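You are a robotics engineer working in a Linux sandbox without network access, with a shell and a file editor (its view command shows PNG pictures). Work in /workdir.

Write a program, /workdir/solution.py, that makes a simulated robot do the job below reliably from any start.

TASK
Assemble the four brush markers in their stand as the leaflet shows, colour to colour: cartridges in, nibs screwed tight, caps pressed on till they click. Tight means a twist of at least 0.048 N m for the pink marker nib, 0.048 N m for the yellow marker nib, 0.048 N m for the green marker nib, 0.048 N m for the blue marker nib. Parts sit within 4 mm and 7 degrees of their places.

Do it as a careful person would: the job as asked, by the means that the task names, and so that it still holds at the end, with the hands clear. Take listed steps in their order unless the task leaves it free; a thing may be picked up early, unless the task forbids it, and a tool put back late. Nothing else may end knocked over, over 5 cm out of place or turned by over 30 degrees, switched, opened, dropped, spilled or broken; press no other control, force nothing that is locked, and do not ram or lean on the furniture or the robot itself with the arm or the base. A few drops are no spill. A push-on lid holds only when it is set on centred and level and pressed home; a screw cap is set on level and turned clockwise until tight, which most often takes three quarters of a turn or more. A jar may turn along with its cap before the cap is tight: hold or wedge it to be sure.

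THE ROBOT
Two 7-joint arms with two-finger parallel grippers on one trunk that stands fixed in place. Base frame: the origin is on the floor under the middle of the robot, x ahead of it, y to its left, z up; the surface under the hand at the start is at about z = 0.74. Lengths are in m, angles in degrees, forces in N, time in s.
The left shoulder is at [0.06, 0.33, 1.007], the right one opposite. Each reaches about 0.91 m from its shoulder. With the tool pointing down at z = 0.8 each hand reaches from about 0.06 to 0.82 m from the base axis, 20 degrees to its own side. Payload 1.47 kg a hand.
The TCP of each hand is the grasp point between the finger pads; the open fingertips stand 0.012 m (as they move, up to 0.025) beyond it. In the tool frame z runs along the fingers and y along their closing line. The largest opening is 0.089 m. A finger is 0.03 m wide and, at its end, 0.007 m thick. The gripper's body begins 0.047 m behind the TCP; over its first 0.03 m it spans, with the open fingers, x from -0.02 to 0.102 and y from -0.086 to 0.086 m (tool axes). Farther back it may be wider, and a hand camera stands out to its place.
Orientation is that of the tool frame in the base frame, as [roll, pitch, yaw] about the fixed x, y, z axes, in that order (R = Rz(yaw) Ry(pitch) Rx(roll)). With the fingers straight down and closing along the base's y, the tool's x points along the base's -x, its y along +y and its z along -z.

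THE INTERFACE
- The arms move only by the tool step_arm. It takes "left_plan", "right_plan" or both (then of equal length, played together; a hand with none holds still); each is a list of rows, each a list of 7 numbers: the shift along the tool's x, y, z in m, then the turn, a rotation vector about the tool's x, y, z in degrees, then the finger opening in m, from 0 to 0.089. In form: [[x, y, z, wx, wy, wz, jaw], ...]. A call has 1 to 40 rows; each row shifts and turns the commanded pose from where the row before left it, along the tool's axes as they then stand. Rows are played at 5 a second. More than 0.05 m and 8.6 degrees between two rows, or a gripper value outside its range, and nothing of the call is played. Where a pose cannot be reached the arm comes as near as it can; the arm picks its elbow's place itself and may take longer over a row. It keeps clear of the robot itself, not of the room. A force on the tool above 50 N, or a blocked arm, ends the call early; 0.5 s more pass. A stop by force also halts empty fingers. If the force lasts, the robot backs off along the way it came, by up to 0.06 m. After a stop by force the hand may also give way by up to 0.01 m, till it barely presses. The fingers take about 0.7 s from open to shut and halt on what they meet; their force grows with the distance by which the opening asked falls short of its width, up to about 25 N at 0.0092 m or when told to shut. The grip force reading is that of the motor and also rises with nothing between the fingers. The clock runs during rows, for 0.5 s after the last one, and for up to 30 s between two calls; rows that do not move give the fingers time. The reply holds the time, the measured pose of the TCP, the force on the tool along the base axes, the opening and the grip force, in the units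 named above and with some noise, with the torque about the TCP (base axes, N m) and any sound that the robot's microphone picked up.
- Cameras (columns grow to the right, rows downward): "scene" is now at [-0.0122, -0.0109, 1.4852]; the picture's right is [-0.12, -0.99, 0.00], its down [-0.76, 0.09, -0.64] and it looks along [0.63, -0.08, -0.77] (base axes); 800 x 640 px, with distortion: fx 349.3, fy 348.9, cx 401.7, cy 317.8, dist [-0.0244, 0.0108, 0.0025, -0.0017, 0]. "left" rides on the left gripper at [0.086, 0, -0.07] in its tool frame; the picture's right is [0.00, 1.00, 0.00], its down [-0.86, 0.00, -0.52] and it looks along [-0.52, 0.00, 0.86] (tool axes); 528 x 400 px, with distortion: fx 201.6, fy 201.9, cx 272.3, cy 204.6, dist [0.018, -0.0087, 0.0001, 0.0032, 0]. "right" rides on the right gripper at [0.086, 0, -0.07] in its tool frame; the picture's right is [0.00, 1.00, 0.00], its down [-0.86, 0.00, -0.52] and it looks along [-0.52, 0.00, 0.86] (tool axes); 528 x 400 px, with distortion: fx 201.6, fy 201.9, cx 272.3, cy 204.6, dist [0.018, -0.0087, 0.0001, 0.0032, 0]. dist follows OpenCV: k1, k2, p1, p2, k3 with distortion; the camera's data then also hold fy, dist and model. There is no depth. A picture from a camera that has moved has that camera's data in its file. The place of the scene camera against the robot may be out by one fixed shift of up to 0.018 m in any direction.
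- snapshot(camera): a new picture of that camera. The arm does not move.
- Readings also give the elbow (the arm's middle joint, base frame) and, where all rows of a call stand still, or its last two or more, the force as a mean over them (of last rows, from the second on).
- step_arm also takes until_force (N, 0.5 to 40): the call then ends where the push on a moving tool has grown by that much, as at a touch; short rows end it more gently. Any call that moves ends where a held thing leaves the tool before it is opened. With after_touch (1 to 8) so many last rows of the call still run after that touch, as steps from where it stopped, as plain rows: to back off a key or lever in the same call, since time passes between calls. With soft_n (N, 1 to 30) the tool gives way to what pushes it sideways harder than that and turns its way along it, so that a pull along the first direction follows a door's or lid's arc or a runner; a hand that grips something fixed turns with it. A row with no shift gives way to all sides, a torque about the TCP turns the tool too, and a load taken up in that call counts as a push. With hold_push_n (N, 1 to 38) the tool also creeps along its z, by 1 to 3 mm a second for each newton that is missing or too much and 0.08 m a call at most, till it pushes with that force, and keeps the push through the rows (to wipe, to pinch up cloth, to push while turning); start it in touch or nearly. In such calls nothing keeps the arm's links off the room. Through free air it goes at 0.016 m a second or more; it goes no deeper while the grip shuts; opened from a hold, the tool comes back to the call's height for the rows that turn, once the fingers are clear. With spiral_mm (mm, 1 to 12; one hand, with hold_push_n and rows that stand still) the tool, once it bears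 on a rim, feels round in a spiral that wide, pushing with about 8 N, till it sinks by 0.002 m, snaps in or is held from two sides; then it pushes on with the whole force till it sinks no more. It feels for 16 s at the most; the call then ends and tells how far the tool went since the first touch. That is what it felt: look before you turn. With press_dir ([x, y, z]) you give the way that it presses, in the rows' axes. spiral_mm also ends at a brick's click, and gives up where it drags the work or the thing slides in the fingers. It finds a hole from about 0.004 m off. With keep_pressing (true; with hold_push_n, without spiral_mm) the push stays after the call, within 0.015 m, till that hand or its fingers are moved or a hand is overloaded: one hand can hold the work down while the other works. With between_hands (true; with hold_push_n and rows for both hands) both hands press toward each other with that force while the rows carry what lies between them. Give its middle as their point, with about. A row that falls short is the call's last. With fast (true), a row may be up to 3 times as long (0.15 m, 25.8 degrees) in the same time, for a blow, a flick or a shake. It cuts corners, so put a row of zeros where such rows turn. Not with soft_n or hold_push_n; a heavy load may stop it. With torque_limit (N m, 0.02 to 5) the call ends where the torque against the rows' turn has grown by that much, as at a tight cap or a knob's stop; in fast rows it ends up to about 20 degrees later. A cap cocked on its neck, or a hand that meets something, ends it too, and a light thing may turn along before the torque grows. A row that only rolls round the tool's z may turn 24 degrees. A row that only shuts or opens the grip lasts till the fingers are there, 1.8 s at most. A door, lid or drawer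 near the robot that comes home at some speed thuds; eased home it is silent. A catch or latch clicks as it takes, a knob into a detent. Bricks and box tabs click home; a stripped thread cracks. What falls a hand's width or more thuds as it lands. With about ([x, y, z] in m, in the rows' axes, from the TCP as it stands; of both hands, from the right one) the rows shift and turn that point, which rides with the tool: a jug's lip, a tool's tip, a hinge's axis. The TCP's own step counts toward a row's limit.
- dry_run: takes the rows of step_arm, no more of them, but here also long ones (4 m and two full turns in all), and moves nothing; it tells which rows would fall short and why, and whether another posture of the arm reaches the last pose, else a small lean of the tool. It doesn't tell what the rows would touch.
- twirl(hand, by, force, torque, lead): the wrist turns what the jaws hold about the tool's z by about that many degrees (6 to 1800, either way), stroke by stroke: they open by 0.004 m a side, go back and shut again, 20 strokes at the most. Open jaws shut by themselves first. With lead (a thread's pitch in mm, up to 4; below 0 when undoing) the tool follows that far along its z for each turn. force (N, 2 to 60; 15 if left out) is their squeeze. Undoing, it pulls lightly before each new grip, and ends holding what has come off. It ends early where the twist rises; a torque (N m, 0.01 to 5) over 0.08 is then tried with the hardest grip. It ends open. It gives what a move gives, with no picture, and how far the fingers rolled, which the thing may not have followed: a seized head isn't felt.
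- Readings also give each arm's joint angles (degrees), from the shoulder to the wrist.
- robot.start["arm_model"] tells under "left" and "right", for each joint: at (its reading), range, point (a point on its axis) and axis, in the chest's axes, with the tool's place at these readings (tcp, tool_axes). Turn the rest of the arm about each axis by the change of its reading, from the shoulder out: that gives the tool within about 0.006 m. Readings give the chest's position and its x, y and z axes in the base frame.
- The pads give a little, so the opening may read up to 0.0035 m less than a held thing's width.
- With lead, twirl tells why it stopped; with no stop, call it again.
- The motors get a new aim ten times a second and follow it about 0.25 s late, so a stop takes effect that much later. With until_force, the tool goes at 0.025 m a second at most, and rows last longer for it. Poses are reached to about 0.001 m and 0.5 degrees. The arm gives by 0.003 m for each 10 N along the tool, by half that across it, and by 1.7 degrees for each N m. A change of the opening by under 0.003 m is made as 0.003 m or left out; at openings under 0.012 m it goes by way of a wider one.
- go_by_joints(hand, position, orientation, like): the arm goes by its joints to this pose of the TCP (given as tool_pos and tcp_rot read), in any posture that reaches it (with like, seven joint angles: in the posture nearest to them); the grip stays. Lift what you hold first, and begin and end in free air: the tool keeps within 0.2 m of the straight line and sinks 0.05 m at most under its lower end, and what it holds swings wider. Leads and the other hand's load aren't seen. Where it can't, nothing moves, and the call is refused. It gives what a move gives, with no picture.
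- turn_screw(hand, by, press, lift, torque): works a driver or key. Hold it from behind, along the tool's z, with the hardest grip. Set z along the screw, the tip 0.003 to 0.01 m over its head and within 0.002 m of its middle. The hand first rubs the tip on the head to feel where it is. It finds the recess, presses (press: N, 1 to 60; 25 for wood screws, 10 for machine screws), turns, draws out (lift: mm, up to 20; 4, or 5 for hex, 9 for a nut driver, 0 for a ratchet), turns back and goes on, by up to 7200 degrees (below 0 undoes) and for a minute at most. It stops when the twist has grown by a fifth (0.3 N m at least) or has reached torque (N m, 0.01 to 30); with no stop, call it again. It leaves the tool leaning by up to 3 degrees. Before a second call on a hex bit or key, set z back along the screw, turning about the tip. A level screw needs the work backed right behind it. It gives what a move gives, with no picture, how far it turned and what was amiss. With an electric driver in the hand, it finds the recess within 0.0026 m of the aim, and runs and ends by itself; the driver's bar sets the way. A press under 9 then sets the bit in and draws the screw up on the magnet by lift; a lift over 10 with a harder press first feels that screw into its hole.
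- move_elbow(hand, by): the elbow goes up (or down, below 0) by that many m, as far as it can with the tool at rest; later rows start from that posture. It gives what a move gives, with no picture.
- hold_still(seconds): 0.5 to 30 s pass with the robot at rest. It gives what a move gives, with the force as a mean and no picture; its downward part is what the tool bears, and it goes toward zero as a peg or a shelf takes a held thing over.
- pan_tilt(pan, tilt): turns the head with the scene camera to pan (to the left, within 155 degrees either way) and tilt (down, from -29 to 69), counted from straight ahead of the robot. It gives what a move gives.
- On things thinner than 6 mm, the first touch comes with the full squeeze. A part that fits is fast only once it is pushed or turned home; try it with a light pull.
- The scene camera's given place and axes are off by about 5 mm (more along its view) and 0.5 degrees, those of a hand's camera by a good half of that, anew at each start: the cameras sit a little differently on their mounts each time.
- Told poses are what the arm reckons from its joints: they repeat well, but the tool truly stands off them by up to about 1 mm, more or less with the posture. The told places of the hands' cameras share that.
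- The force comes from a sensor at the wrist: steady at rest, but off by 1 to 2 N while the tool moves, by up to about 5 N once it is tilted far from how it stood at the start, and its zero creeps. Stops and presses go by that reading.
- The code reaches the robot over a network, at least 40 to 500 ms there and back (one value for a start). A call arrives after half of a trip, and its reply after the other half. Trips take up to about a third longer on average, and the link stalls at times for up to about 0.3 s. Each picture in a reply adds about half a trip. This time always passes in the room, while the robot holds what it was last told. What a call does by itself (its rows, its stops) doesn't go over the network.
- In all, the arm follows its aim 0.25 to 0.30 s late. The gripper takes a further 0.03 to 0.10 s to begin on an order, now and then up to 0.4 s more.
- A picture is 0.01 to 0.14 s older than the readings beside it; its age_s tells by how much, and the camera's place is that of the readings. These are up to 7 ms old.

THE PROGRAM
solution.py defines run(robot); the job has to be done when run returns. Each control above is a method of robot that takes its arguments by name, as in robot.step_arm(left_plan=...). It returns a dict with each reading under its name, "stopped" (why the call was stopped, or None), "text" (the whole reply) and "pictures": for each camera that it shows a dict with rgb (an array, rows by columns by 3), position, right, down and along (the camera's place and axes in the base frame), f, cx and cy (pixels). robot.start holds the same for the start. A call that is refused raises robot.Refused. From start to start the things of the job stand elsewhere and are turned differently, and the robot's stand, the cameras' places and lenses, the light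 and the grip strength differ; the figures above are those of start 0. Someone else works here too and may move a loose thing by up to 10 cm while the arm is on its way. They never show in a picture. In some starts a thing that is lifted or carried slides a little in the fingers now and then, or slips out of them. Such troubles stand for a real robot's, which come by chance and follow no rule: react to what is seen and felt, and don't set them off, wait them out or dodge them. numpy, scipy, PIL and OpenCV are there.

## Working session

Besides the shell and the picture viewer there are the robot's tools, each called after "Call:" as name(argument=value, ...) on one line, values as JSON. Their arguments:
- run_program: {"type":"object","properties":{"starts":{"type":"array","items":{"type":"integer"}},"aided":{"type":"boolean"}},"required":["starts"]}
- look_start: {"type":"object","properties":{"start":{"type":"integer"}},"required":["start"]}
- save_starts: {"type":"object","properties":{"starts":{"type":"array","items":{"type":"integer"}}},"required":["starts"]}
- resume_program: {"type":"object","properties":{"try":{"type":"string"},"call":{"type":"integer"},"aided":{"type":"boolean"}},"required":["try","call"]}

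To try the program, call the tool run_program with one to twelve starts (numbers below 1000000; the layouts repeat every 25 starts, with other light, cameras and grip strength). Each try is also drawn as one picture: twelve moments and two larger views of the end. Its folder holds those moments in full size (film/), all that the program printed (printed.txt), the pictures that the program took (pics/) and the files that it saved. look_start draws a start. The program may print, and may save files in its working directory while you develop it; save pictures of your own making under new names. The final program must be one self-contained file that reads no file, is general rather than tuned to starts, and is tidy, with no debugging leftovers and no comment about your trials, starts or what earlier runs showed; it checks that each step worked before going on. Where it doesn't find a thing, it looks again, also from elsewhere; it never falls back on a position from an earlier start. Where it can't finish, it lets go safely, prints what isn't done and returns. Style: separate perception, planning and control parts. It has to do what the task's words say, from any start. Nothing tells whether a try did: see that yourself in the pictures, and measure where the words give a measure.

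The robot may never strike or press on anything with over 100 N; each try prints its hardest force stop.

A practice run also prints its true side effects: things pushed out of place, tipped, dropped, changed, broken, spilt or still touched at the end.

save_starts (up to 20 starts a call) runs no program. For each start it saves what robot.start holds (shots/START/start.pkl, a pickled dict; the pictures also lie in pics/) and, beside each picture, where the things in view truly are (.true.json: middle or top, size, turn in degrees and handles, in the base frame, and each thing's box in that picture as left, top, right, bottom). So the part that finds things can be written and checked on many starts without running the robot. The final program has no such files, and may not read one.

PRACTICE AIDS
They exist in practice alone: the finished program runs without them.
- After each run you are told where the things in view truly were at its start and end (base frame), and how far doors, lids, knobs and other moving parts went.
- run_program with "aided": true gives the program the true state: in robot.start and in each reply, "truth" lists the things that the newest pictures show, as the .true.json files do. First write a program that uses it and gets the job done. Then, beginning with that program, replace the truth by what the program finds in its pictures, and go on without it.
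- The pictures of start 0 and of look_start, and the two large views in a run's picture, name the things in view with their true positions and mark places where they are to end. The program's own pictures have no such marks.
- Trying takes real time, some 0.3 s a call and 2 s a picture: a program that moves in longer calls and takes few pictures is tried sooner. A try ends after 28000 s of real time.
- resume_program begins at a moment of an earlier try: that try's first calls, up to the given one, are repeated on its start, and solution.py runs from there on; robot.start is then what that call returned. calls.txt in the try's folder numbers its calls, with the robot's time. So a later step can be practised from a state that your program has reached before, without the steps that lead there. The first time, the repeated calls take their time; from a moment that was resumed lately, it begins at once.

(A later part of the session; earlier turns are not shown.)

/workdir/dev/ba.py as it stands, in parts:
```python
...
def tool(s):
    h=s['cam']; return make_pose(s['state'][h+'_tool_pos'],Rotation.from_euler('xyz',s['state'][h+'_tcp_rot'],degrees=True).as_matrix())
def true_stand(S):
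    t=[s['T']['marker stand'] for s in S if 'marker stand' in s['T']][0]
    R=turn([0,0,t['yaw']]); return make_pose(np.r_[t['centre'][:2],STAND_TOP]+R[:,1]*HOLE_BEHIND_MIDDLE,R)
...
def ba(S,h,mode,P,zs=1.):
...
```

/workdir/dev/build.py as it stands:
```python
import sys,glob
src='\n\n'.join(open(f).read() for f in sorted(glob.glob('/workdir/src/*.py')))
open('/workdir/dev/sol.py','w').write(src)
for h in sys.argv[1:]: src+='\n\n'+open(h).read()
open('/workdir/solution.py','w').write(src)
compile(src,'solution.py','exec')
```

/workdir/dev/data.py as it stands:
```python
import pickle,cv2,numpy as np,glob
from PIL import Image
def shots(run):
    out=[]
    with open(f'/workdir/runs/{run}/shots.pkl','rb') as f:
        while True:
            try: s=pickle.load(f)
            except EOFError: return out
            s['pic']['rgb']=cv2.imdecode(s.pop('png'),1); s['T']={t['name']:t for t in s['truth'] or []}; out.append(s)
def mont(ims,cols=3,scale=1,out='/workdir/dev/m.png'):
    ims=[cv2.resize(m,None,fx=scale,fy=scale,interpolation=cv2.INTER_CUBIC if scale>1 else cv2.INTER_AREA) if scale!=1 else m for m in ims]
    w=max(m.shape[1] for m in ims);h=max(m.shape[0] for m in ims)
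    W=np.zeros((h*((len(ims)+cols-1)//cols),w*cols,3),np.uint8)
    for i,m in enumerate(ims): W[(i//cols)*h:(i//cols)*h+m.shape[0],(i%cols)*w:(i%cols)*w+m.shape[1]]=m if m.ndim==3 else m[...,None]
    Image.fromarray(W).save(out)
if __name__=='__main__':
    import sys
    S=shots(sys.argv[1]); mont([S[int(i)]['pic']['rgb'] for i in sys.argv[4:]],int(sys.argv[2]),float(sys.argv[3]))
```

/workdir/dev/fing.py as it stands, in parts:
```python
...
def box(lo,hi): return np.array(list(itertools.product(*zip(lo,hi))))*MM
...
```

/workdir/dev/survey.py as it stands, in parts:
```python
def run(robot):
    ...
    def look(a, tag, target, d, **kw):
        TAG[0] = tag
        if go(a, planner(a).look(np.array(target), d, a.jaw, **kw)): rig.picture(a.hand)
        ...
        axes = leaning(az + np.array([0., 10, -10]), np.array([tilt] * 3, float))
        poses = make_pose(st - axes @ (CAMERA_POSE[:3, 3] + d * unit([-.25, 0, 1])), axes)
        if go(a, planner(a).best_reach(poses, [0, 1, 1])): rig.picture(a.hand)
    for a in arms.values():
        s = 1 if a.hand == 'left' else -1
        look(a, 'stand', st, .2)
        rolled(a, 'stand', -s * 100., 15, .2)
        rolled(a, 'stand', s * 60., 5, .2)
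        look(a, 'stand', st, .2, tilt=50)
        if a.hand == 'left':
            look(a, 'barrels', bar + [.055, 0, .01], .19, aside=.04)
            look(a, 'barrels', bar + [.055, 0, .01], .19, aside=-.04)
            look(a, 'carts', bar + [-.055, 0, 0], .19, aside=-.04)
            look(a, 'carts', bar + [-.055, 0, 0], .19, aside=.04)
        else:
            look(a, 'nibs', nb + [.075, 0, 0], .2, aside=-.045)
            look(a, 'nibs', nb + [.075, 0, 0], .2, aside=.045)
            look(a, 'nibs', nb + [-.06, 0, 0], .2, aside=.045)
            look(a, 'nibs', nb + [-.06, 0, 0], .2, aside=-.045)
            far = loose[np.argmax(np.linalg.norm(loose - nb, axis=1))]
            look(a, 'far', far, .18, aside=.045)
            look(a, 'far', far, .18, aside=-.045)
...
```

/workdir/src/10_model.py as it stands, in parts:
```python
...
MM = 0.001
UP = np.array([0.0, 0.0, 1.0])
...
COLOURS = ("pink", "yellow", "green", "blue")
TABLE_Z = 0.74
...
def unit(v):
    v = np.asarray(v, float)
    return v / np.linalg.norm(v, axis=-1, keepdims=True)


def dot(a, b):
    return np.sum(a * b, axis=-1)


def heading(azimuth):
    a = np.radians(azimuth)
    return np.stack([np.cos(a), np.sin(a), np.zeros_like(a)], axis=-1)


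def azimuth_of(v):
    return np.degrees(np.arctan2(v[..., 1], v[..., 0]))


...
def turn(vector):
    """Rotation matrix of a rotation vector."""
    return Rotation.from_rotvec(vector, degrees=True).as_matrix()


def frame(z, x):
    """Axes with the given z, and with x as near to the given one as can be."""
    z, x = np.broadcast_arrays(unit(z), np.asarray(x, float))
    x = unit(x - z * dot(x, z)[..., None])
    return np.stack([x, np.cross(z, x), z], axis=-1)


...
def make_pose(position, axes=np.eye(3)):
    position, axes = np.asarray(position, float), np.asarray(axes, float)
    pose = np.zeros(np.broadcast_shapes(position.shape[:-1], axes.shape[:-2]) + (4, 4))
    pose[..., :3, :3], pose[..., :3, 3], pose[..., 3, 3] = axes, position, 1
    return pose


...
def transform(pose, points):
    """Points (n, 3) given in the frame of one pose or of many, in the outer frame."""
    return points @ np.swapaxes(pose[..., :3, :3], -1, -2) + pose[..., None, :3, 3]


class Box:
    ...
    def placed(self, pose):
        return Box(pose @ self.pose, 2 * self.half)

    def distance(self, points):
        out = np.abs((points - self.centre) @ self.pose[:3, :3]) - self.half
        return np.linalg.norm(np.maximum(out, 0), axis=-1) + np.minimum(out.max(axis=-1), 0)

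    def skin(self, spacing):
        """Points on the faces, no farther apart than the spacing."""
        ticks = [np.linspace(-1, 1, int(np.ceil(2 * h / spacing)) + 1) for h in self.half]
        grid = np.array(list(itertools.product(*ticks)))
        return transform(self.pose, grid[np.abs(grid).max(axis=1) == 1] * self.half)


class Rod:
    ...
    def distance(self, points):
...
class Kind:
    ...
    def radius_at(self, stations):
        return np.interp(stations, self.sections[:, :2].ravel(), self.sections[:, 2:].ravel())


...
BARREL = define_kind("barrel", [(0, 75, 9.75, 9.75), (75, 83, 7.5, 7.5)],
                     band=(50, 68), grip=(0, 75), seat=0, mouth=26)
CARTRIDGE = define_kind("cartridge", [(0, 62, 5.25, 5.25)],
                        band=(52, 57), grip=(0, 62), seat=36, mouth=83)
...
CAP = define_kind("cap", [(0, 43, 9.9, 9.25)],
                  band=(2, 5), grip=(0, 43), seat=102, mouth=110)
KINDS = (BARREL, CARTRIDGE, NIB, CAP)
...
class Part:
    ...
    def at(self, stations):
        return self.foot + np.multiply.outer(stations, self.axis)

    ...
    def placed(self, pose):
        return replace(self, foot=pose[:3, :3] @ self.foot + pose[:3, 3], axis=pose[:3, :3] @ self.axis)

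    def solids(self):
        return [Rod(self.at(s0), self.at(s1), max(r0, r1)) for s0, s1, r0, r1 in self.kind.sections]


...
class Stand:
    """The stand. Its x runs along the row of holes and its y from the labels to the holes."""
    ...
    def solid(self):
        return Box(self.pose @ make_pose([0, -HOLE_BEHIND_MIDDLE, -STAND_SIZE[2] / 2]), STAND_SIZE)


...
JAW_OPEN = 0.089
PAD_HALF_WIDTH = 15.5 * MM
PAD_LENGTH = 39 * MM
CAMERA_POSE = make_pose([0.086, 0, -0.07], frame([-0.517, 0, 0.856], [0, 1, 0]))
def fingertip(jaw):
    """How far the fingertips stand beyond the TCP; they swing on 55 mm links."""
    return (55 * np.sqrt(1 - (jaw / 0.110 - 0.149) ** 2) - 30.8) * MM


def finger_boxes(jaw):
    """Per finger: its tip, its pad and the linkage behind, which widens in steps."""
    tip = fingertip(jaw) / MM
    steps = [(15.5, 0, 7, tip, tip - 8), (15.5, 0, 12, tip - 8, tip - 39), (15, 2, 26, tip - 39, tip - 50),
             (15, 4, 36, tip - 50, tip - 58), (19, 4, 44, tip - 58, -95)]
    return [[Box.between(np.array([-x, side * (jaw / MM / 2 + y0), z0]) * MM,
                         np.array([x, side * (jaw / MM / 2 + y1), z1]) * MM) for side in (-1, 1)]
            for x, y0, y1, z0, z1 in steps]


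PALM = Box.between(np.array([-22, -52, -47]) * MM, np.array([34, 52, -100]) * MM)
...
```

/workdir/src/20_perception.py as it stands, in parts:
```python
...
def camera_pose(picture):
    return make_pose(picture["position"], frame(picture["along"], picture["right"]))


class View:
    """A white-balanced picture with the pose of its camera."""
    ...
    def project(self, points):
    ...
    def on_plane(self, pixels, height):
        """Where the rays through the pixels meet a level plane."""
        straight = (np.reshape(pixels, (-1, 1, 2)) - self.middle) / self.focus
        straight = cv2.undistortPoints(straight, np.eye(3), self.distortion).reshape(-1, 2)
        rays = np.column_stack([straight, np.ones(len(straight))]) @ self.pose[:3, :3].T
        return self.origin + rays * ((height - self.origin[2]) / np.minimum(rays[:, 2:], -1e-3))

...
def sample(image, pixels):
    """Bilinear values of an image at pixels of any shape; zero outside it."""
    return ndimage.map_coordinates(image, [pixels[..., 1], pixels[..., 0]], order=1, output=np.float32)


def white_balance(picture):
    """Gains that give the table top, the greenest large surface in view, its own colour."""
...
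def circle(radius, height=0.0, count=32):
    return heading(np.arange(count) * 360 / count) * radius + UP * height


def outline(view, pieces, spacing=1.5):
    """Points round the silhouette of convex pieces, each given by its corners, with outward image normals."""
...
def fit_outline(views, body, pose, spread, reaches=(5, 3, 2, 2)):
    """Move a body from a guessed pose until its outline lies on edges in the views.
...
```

```bash
cd /workdir
cat >> src/20_perception.py <<'E'


class Fingers(Body):
    """The open fingers in the frame of the hand's camera as it should sit."""
    mix, least_fall = (-0.33, -0.34, -0.33), 10

    def __init__(self, width):
        self.corner = np.array([0, width / 2, fingertip(width)])
        layers = [((15.1, -15.1), (0.0, 1.0), (-0.3, -39)), ((15.1, -15.1), (2.0, 6.7), (-0.8, -39))]
        self.pieces = [transform(np.linalg.inv(CAMERA_POSE),
                                 (self.corner + np.array(list(itertools.product(*layer))) * MM) * [1, side, 1])
                       for layer in layers for side in (-1, 1)]

    def shows(self, view, points, pixels, normals):
        points = transform(CAMERA_POSE, points)
        points[:, 1] = np.abs(points[:, 1])
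        x, y, z = (points - self.corner).T / MM
        pad_without_corners = (y < 0.01) & (z > -30) & ((np.abs(x) < 11) | (z < -5))
        return pad_without_corners | ((y > 2.6) & (z > -17))


def find_camera_mount(picture, width):
    """The true pose of a hand's camera in the tool frame, from where it sees the fingers; or None."""
    views, fingers = [View(picture, CAMERA_POSE)], Fingers(width)
    rough = fit_outline(views, fingers, CAMERA_POSE, [8, 8, 8, 0.01, 0.01, 0.01], (16, 10, 5, 3))
    fit = fit_outline(views, fingers, rough.pose, [3, 3, 3, 0.3, 0.3, 0.3], (3, 2, 2))
    return CAMERA_POSE @ np.linalg.inv(fit.pose) @ CAMERA_POSE if fit.support > 0.75 else None


def hull_mask(view, pieces, margin):
    """The pixels that convex pieces cover, with a margin in pixels."""
    mask = np.zeros(view.clear.shape, np.uint8)
    for corners in pieces:
        cv2.fillConvexPoly(mask, cv2.convexHull(np.int32(view.project(corners) * 8)), 1, shift=3)
    return cv2.dilate(mask, cv2.getStructuringElement(cv2.MORPH_ELLIPSE, (2 * margin + 1,) * 2)) > 0


def hand_view(picture, tool, mount, gains, width):
    """A view of a hand's camera, with the hand itself masked out."""
    view = View(picture, tool @ mount, gains)
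    boxes = [box for pair in finger_boxes(width) for box in pair] + [PALM]
    view.clear[hull_mask(view, [box.placed(tool).skin(1.0) for box in boxes], 2)] = 0
    return view


# --- Parts -------------------------------------------------------------------

# For each colour: a mix that is high on it and about nought on the room, and the
# limits a * red chroma + b * blue chroma > c within which a pixel counts as of that colour.
PAINTS = {
    "pink": ((0.35, -1.0, 0.65), [(1, 0, 0.4), (0, 1, 0.15)]),
    "yellow": ((0.25, 0.55, -1.1), [(0, -1, 1.0), (-1, -0.3, -0.05), (1, 0, -0.1)]),
    "green": ((-0.85, 0.85, -0.15), [(-1, 0, 0.52), (0, -1, 0.3)]),
    "blue": ((-0.4, -0.6, 1.0), [(0, 1, 0.28), (-1, 0, 0.1)]),
}
LYING_LEVELS = np.array([0, 10, 20, 38]) * MM
STANDING_LEVELS = np.array([0, 5, 10, 15, 20, 38]) * MM
SOCKET_DEPTH = 17 * MM


def paint(view, colour):
    """For each pixel, from 0 to 1, how surely it is of the colour."""
    if colour not in view.maps:
        red, blue = view.chroma
        margin = np.minimum.reduce([a * red + b * blue - c for a, b, c in PAINTS[colour][1]])
        view.maps[colour] = np.clip(0.5 + margin / 0.16, 0, 1).astype(np.float32)
    return view.maps[colour]


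def blobs(mask, least_area):
    """The pixels (column, row) of each connected patch."""
    _, labels, stats, _ = cv2.connectedComponentsWithStats(np.uint8(mask))
    return [np.argwhere(labels[y:y + h, x:x + w] == k)[:, ::-1] + (x, y)
            for k, (x, y, w, h, area) in enumerate(stats) if k and area >= least_area]


class PartBody(Body):
    """A part, with its middle as the origin and its axis as z. So much of its foot may be sunk out of sight."""

    def __init__(self, kind, colour, sunk=0.0):
        self.kind, self.colour, self.sunk, self.mix = kind, colour, sunk, PAINTS[colour][0]
        self.pieces = [np.vstack([circle(r0, max(s0, sunk)), circle(r1, s1)]) - UP * kind.length / 2
                       for s0, s1, r0, r1 in kind.sections]

    def is_painted(self, stations):
        return (stations > self.sunk + MM if self.sunk else True) & (
            (stations < self.kind.band[0] - 0.7 * MM) | (stations > self.kind.band[1] + 0.7 * MM))

    def shows(self, view, points, pixels, normals):
        return self.is_painted(points[:, 2] + self.kind.length / 2)

    def is_edge(self, view, pixels, normals, falls):
        inside, outside = (sample(paint(view, self.colour), pixels + k * normals) for k in (-1.3, 2.5))
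        return (falls > 4) & (inside > 0.3) & (outside < 0.6)

    def agreement(self, views, middles, axes):
        """For many poses: the share of points inside that have the colour, and that of points just outside."""
        kind = self.kind
        stations = np.linspace(self.sunk + 2 * MM, kind.length - 3 * MM, 11)
        stations = stations[self.is_painted(stations)]
        radii = kind.radius_at(stations)[:, None]
        centres = middles[:, None] + (stations - kind.length / 2)[:, None] * axes[:, None]
        sums = np.zeros((2, 2, len(middles)))
        for view in views:
            sight = unit(middles - view.origin)
            across = unit(np.cross(axes, sight) + 1e-9)
            along = np.cross(sight, across)
            end_on = np.abs(dot(axes, sight))[:, None]
            inner = [centres + k * radii * across[:, None] for k in (-0.65, 0, 0.65)]
            outer = [centres + k * (radii + 3 * MM) * across[:, None] for k in (-1, 1)]
            for end, sign in ((0, -1), (kind.length, 1)):
                beyond = middles + (end - kind.length / 2) * axes + sign * along * (kind.radius_at(end) * end_on + 3 * MM)
                outer += [beyond[:, None]] * 3
            for row, points in enumerate((inner, outer)):
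                pixels = np.rint(view.project(np.hstack(points))).astype(int)
                columns, rows = np.moveaxis(np.clip(pixels, 0, np.array(view.clear.shape[::-1]) - 1), -1, 0)
                seen = view.clear[rows, columns] * (pixels[..., 0] == columns) * (pixels[..., 1] == rows)
                sums[row] += (paint(view, self.colour)[rows, columns] * seen).sum(axis=1), seen.sum(axis=1)
        least_seen = 1.6 * len(stations) * min(len(views), 2)
        return sums[0, 0] / np.maximum(sums[0, 1], least_seen), sums[1, 0] / np.maximum(sums[1, 1], 1)


def band_evidence(views, part):
    """Above nought where the part's ring and its open end are seen where they should be, not at the other end."""
    kind, votes, weights = part.kind, [], []
    band = np.linspace(*kind.band, 5)[1:-1]
    stations = np.concatenate([band, kind.length - band, np.linspace(0.3, 0.7, 5) * kind.length])
    for view in views:
        toward = unit(view.origin - part.middle)
        facing = toward @ part.axis
        sides = np.array([unit(toward - facing * part.axis) @ turn(part.axis * a) for a in (-35, 0, 35)])
        pixels = view.project(part.at(stations) + kind.radius_at(stations)[:, None] * sides[:, None])
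        if sample(view.clear, pixels).min() < 1:
            continue
        chroma = np.stack([sample(channel, pixels) for channel in view.chroma], axis=-1)
        odd = np.linalg.norm(chroma[:, :6] - np.median(chroma[:, 6:], axis=1, keepdims=True), axis=-1)
        votes.append(odd[:, :3].mean() - odd[:, 3:].mean())
        weights.append(1 - facing ** 2)
        if kind is CAP and abs(facing) > 0.5:
            light = view.rgb.max(axis=2)
            end = part.at(0.0 if facing < 0 else kind.length)
            inner, rim = (np.mean(sample(light, view.project(end + r * sides))) for r in (2 * MM, 9 * MM))
            votes.append(np.sign(facing) * np.clip(inner / (rim + 1) - 0.7, -0.4, 0.4) * 2)
            weights.append(facing ** 2)
    return np.average(votes, weights=weights) if votes else 0.0


@dataclass(eq=False)
class Sighting:
    part: Part
    quality: float      # from 0 to 1: how well outline and colour agree with the pictures
    weight: float       # how much of the pictures it explains


def measure_part(views, guess, spread, sunk=0.0, reaches=(5, 3, 2, 2), across=UP):
    """Refine a part's pose. The spread's z is along the part and its x as near as can be to `across`."""
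    body = PartBody(guess.kind, guess.colour, sunk)
    axes = frame(guess.axis, across + np.array([1e-3, 0, 0]))
    fit = fit_outline(views, body, make_pose(guess.middle, axes), spread, reaches)
    middle, axis = fit.pose[:3, 3], fit.pose[:3, 2]
    inside, _ = body.agreement(views, middle[None], axis[None])
    quality = fit.support * min(1.0, inside[0] / 0.85)
    return Sighting(replace(guess, foot=middle - axis * guess.kind.length / 2, axis=axis), quality, quality * fit.found)


def sunk_length(kind, axis):
    return SOCKET_DEPTH if kind in (BARREL, CARTRIDGE) and axis[2] > 0.9 else 0.0


def guesses(views, view, pixels, kind, colour):
    """The poses, lying or standing, that best explain a patch of pixels in a view."""
    pixels = pixels[np.linspace(0, len(pixels) - 1, min(len(pixels), 70)).astype(int)].astype(float)
    families = [(heading(np.arange(0, 360, 15)), LYING_LEVELS + kind.radius),
                (UP[None], STANDING_LEVELS + kind.length / 2), (-UP[None], STANDING_LEVELS + kind.length / 2)]
    for directions, heights in families:
        middles = np.vstack([view.on_plane(pixels, TABLE_Z + height) for height in heights])
        middles, axes = np.repeat(middles, len(directions), axis=0), np.tile(directions, (len(middles), 1))
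        inside, outside = PartBody(kind, colour, sunk_length(kind, axes[0])).agreement(views, middles, axes)
        score = inside - 0.7 * outside
        for _ in range(2 if len(directions) > 1 else 1):
            best = np.argmax(score)
            if score[best] > 0.45:
                yield Part(kind, colour, middles[best] - axes[best] * kind.length / 2, axes[best])
            score[(axes @ axes[best] > 0.7) & (np.linalg.norm(middles - middles[best], axis=1) < 20 * MM)] = 0


def overlap(a, b):
    """Whether two parts would have to share the same space."""
    points = a.at(np.linspace(0.15, 0.85, 7) * a.kind.length)
    return min(solid.distance(points).min() for solid in b.solids()) < 0


def find_parts(views, colour, kinds, is_plausible):
    """The loose parts of a colour that two or more views show, one of each kind at most."""
    sightings = []
    for view in views:
        unexplained = (paint(view, colour) > 0.5) & (view.clear > 0)
        for sighting in sightings:
            if sighting.quality > 0.8:
                unexplained &= ~hull_mask(view, part_pieces(sighting.part), 2)
        closed = cv2.morphologyEx(np.uint8(unexplained), cv2.MORPH_CLOSE, np.ones((5, 5), np.uint8))
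        for pixels in blobs(closed, 50):
            if not is_plausible(view.on_plane(pixels.mean(axis=0), TABLE_Z + 20 * MM)[0]):
                continue
            for kind in kinds:
                for guess in guesses(views, view, pixels, kind, colour):
                    sighting = measure_part(views, guess, [6, 6, 6, 12, 12, 1], sunk_length(kind, guess.axis), (6, 4, 3, 2, 2))
                    if sighting.quality > 0.55 and sighting.part.lowest > TABLE_Z - 5 * MM:
                        sightings.append(which_way_round(views, sighting))
    chosen = []
    for sighting in sorted(sightings, key=lambda s: -s.weight * s.quality):
        part = sighting.part
        if not any(o.part.kind is part.kind or overlap(o.part, part) or overlap(part, o.part) for o in chosen):
            chosen.append(sighting)
    return chosen


def part_pieces(part):
    pose = make_pose(part.middle, frame(part.axis, part.axis[[1, 2, 0]] * [1, -1, 1] + 1e-3))
    return [transform(pose, piece) for piece in PartBody(part.kind, part.colour).pieces]


def which_way_round(views, sighting):
    """Caps and cartridges look much the same both ways round; their rings decide."""
    part = sighting.part
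    if part.kind in (CAP, CARTRIDGE) and band_evidence(views, part) < 0:
        other = replace(part, foot=part.at(part.kind.length), axis=-part.axis)
        return measure_part(views, other, [2, 2, 2, 4, 4, 1], sunk_length(part.kind, other.axis), (2, 2))
    return sighting
E
python3 - <<'E'
import re
f='/workdir/src/10_model.py'; s=open(f).read()
s=s.replace('''    steps = [(15.5, 0, 7, tip, tip - 8), (15.5, 0, 12, tip - 8, tip - 39), (15, 2, 26, tip - 39, tip - 50),''','''    steps = [(15.2, 0, 7, tip, tip - 19), (15.2, 0, 8.5, tip - 19, tip - 39), (17, 2, 26, tip - 39, tip - 50),''')
s=s.replace("PAD_HALF_WIDTH = 15.5 * MM","PAD_HALF_WIDTH = 15.2 * MM").replace("(15, 4, 36, tip - 50","(18, 4, 36, tip - 50")
open(f,'w').write(s)
E
python3 dev/build.py && cd dev && cat > tp.py <<'E'
from ba import *
import sys,time
def views_of(S,mode='tool'):
    M={}
    for s in S:
        h=s['cam']
        if h=='scene': s['view']=View(s['pic'],camera_pose(s['pic']),white_balance(s['pic'])); continue
        w=s['state'][h+'_width']
        if h not in M:
            for t in S:
                if t['cam']==h:
                    m=find_camera_mount(t['pic'],t['state'][h+'_width'])
                    if m is not None: break
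                    print('mount failed')
            M[h]=(m,white_balance(s['pic']))
        T=tool(s) if mode=='tool' else camera_pose(s['pic'])@np.linalg.inv(CAMERA_POSE)
        s['view']=hand_view(s['pic'],T,M[h][0],M[h][1],w)
    return S
def draw(v,parts,K=1.5):
    im=cv2.resize(np.clip(v.rgb,0,255).astype(np.uint8),None,fx=K,fy=K,interpolation=cv2.INTER_CUBIC)
    for p in parts:
        for u in v.project(outline(v,part_pieces(p),3)[0]): cv2.circle(im,tuple(((u+.5)*K).astype(int)),0,(255,255,255),-1)
        cv2.circle(im,tuple(((v.project(p.foot)+.5)*K).astype(int)),2,(255,0,0),-1)
    return im
def tname(p): return f"{p.colour} {'ink' if p.kind is CARTRIDGE else 'marker'} {p.kind.name}"
if __name__=='__main__':
  ims=[]
  for r in sys.argv[2:]:
    S=views_of(shots(r),sys.argv[1]); T={}
    for s in S: T.update(s['T'])
    st=true_stand(S); sb=Stand(st,COLOURS).solid()
    ok=lambda p: sb.distance(p)>0 and p[0]<st[0,3]+.21
    L=[s for s in S if s['tag'] in('barrels','carts','nibs','far')]
    for a,b in zip(L[::2],L[1::2]):
        if a['tag']!=b['tag']: continue
        t=time.time(); V=[a['view'],b['view']]; F=[g for c in COLOURS for g in find_parts(V,c,KINDS,ok)]
        print(r,a['tag'],'%.1fs'%(time.time()-t))
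        for g in F:
            p=g.part; t=T.get(tname(p))
            print('   %-17s q%.2f w%3d tilt%6.1f az%5.0f low%6.1f band%5.2f'%(p,g.quality,g.weight,p.tilt,azimuth_of(p.axis),(p.lowest-TABLE_Z)/MM,band_evidence(V,p)),((p.middle-t['centre'])/MM).round(1) if t else '')
        ims.append(draw(V[0],[g.part for g in F])[:450])
  mont(ims[:6],2)
E
python3 tp.py tool 012_start1
```

```text
mount failed
012_start1 barrels 7.5s
   pink cap          q0.72 w 68 tilt 172.3 az   17 low  36.5 band 0.69 [  3.7 704.7  29.1]
   pink cartridge    q0.35 w 14 tilt 176.6 az  177 low   4.4 band 0.35 [-0.2  0.6  0.6]
   green cap         q0.47 w 33 tilt 161.0 az   63 low  40.1 band 0.18 [ 62.3 788.8  44.5]
   blue barrel       q0.66 w 67 tilt 177.5 az  -65 low  -2.7 band-0.23 [-0.  -0.7 -5.9]
012_start1 carts 5.6s
   pink cap          q0.95 w 91 tilt 177.3 az  172 low  17.2 band 0.00 [  2.7 704.1   9.1]
   pink cartridge    q0.53 w 26 tilt 179.0 az  -62 low   1.8 band 0.33 [-0.4  0.4 -2.1]
   blue cartridge    q0.84 w 48 tilt  14.9 az  -98 low   2.8 band 0.18 [ 0.1  8.5 -0.9]
   blue cap          q0.60 w 48 tilt 177.6 az  171 low  17.8 band 0.00 
012_start1 nibs 5.0s
   pink cap          q1.00 w125 tilt   4.3 az   94 low   4.0 band 0.75 [-1.9 -2.1 -3.8]
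   pink nib          q0.72 w 68 tilt  88.1 az -134 low   6.2 band 0.58 [-2.7 -0.1 -2.1]
   yellow cap        q0.60 w 76 tilt  89.9 az  162 low   6.8 band 0.38 [-1.1 -0.1 -2.2]
   yellow nib        q0.60 w 32 tilt  16.1 az    1 low   2.9 band-0.09 [-1.5 -6.4 15. ]
   green nib         q0.63 w 95 tilt  89.5 az  -54 low   6.8 band 0.88 [-2.6 -0.3 -2.2]
   green cap         q0.73 w 70 tilt  90.7 az   -3 low   7.0 band 0.87 [-9.9  0.3 -2.4]
   blue nib          q0.82 w133 tilt  88.1 az  170 low   7.2 band 0.54 [-1.7  0.2 -1.1]
   blue cap          q0.84 w123 tilt  79.5 az   86 low  -5.1 band 0.13 
012_start1 nibs 4.2s
   pink nib          q0.94 w199 tilt  89.5 az -135 low   7.7 band 0.89 [-1.6  0.  -1.3]
   green nib         q0.76 w155 tilt  89.1 az  -54 low   7.0 band 0.88 [-1.9 -0.3 -1.8]
   green cap         q0.79 w134 tilt  89.3 az   -3 low   6.5 band 0.25 [-6.6  0.5 -2.3]
   blue nib          q0.86 w160 tilt  89.2 az  171 low   7.6 band 0.83 [-1.5  0.3 -1.3]
012_start1 far 4.9s
   pink nib          q0.76 w158 tilt  91.3 az -135 low   9.7 band 0.74 [-2.4 -1.9  0.4]
   green cap         q0.77 w150 tilt  88.8 az   -3 low   7.3 band 0.22 [-7.3  0.6 -1.4]
   green nib         q0.62 w119 tilt  90.7 az  -54 low   7.7 band 0.90 [-2.1 -0.5 -1.6]
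   blue nib          q0.87 w180 tilt  89.6 az  170 low   8.2 band 0.79 [-1.7  0.1 -0.8]
```

View /workdir/dev/m.png

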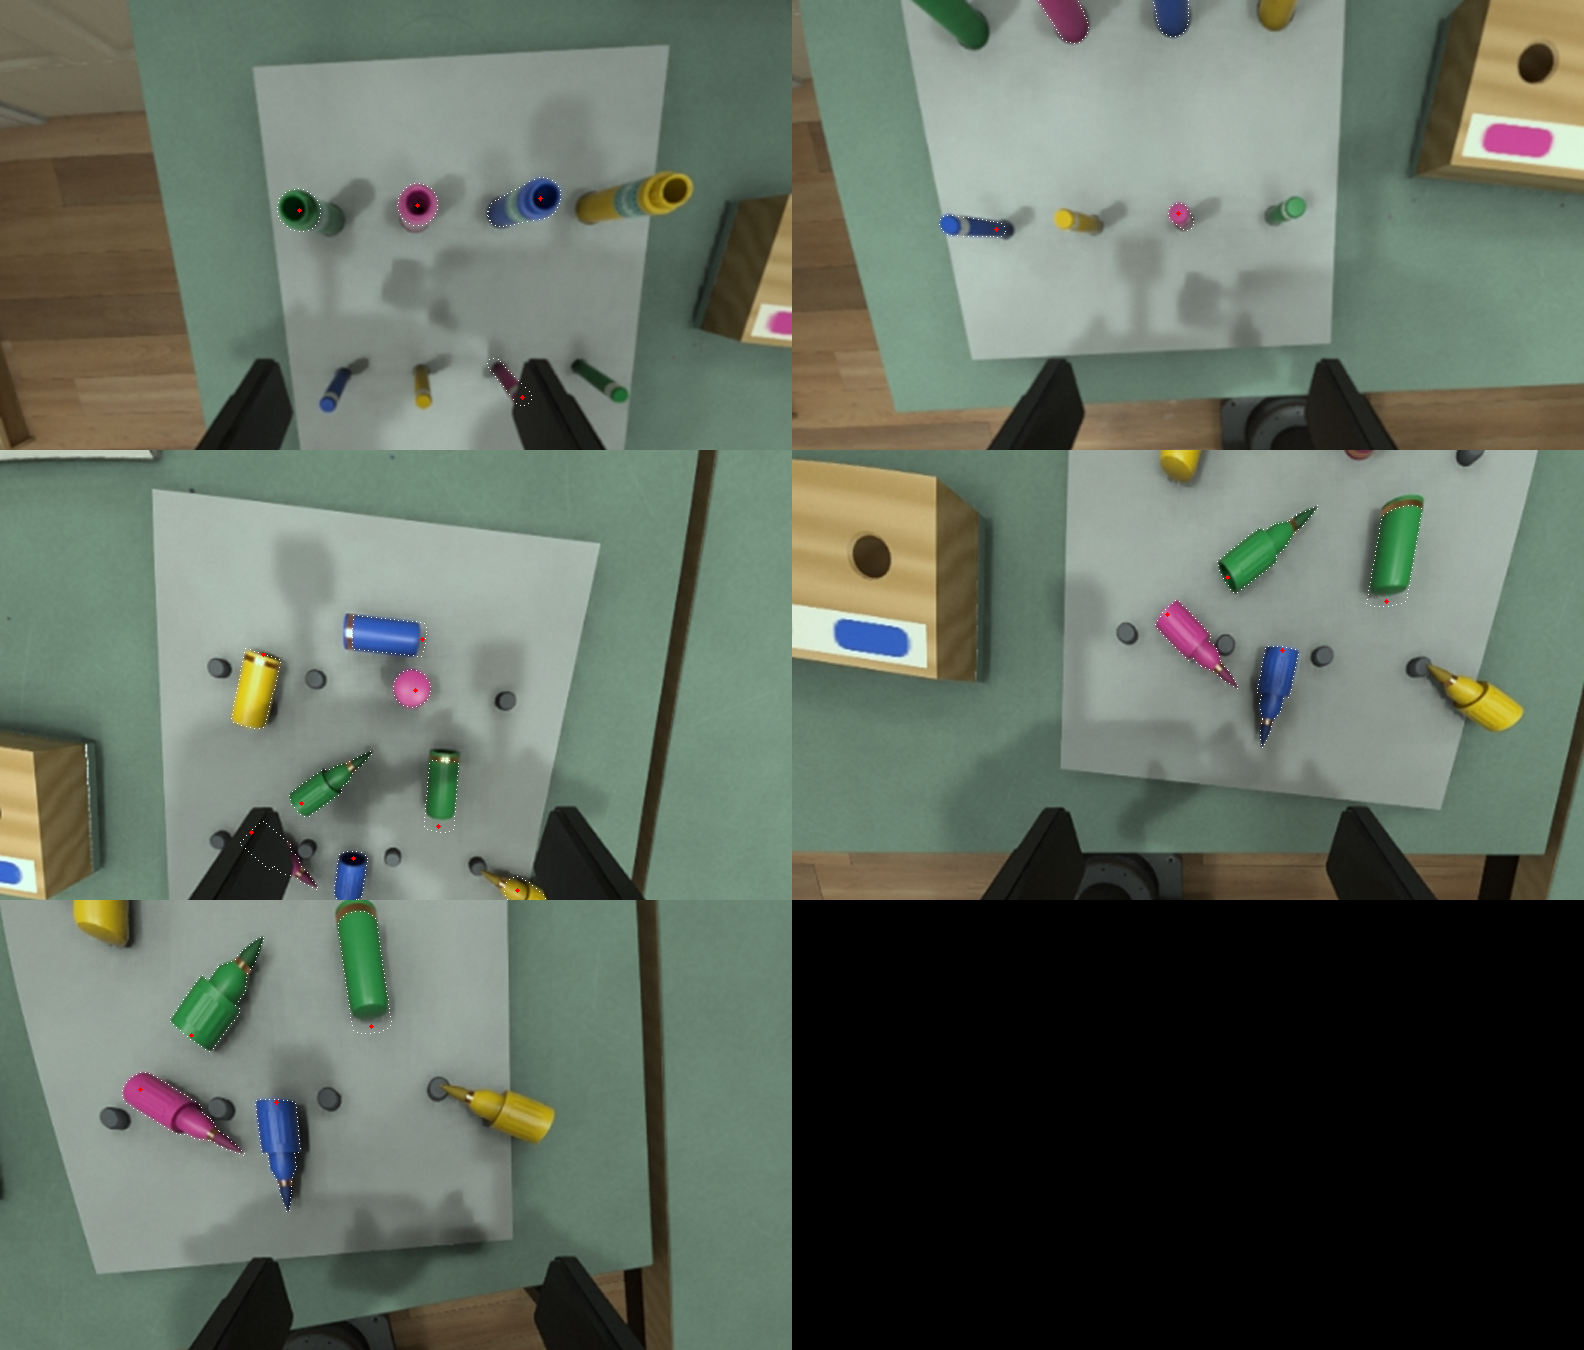

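```bash
cd /workdir
python3 - <<'E'
f='/workdir/dev/survey.py'; s=open(f).read()
s=s.replace("""        look(a, 'stand', st, .2, tilt=50)\n""","""        look(a, 'stand', st, .2, tilt=40)\n""")
s=s.replace(""".01], .19, aside=.04)""",""".01], .19, aside=.04, tilt=45)""").replace(""".01], .19, aside=-.04)""",""".01], .19, aside=-.04, tilt=45)""")
s=s.replace("""0, 0], .19, aside=-.04)""","""0, 0], .17, aside=-.04, tilt=45)""").replace("""0, 0], .19, aside=.04)""","""0, 0], .17, aside=.04, tilt=45)""")
open(f,'w').write(s)
E
python3 dev/build.py dev/rec.py dev/survey.py; grep -n "tilt=45" dev/survey.py | wc -l
```

```text
4
```

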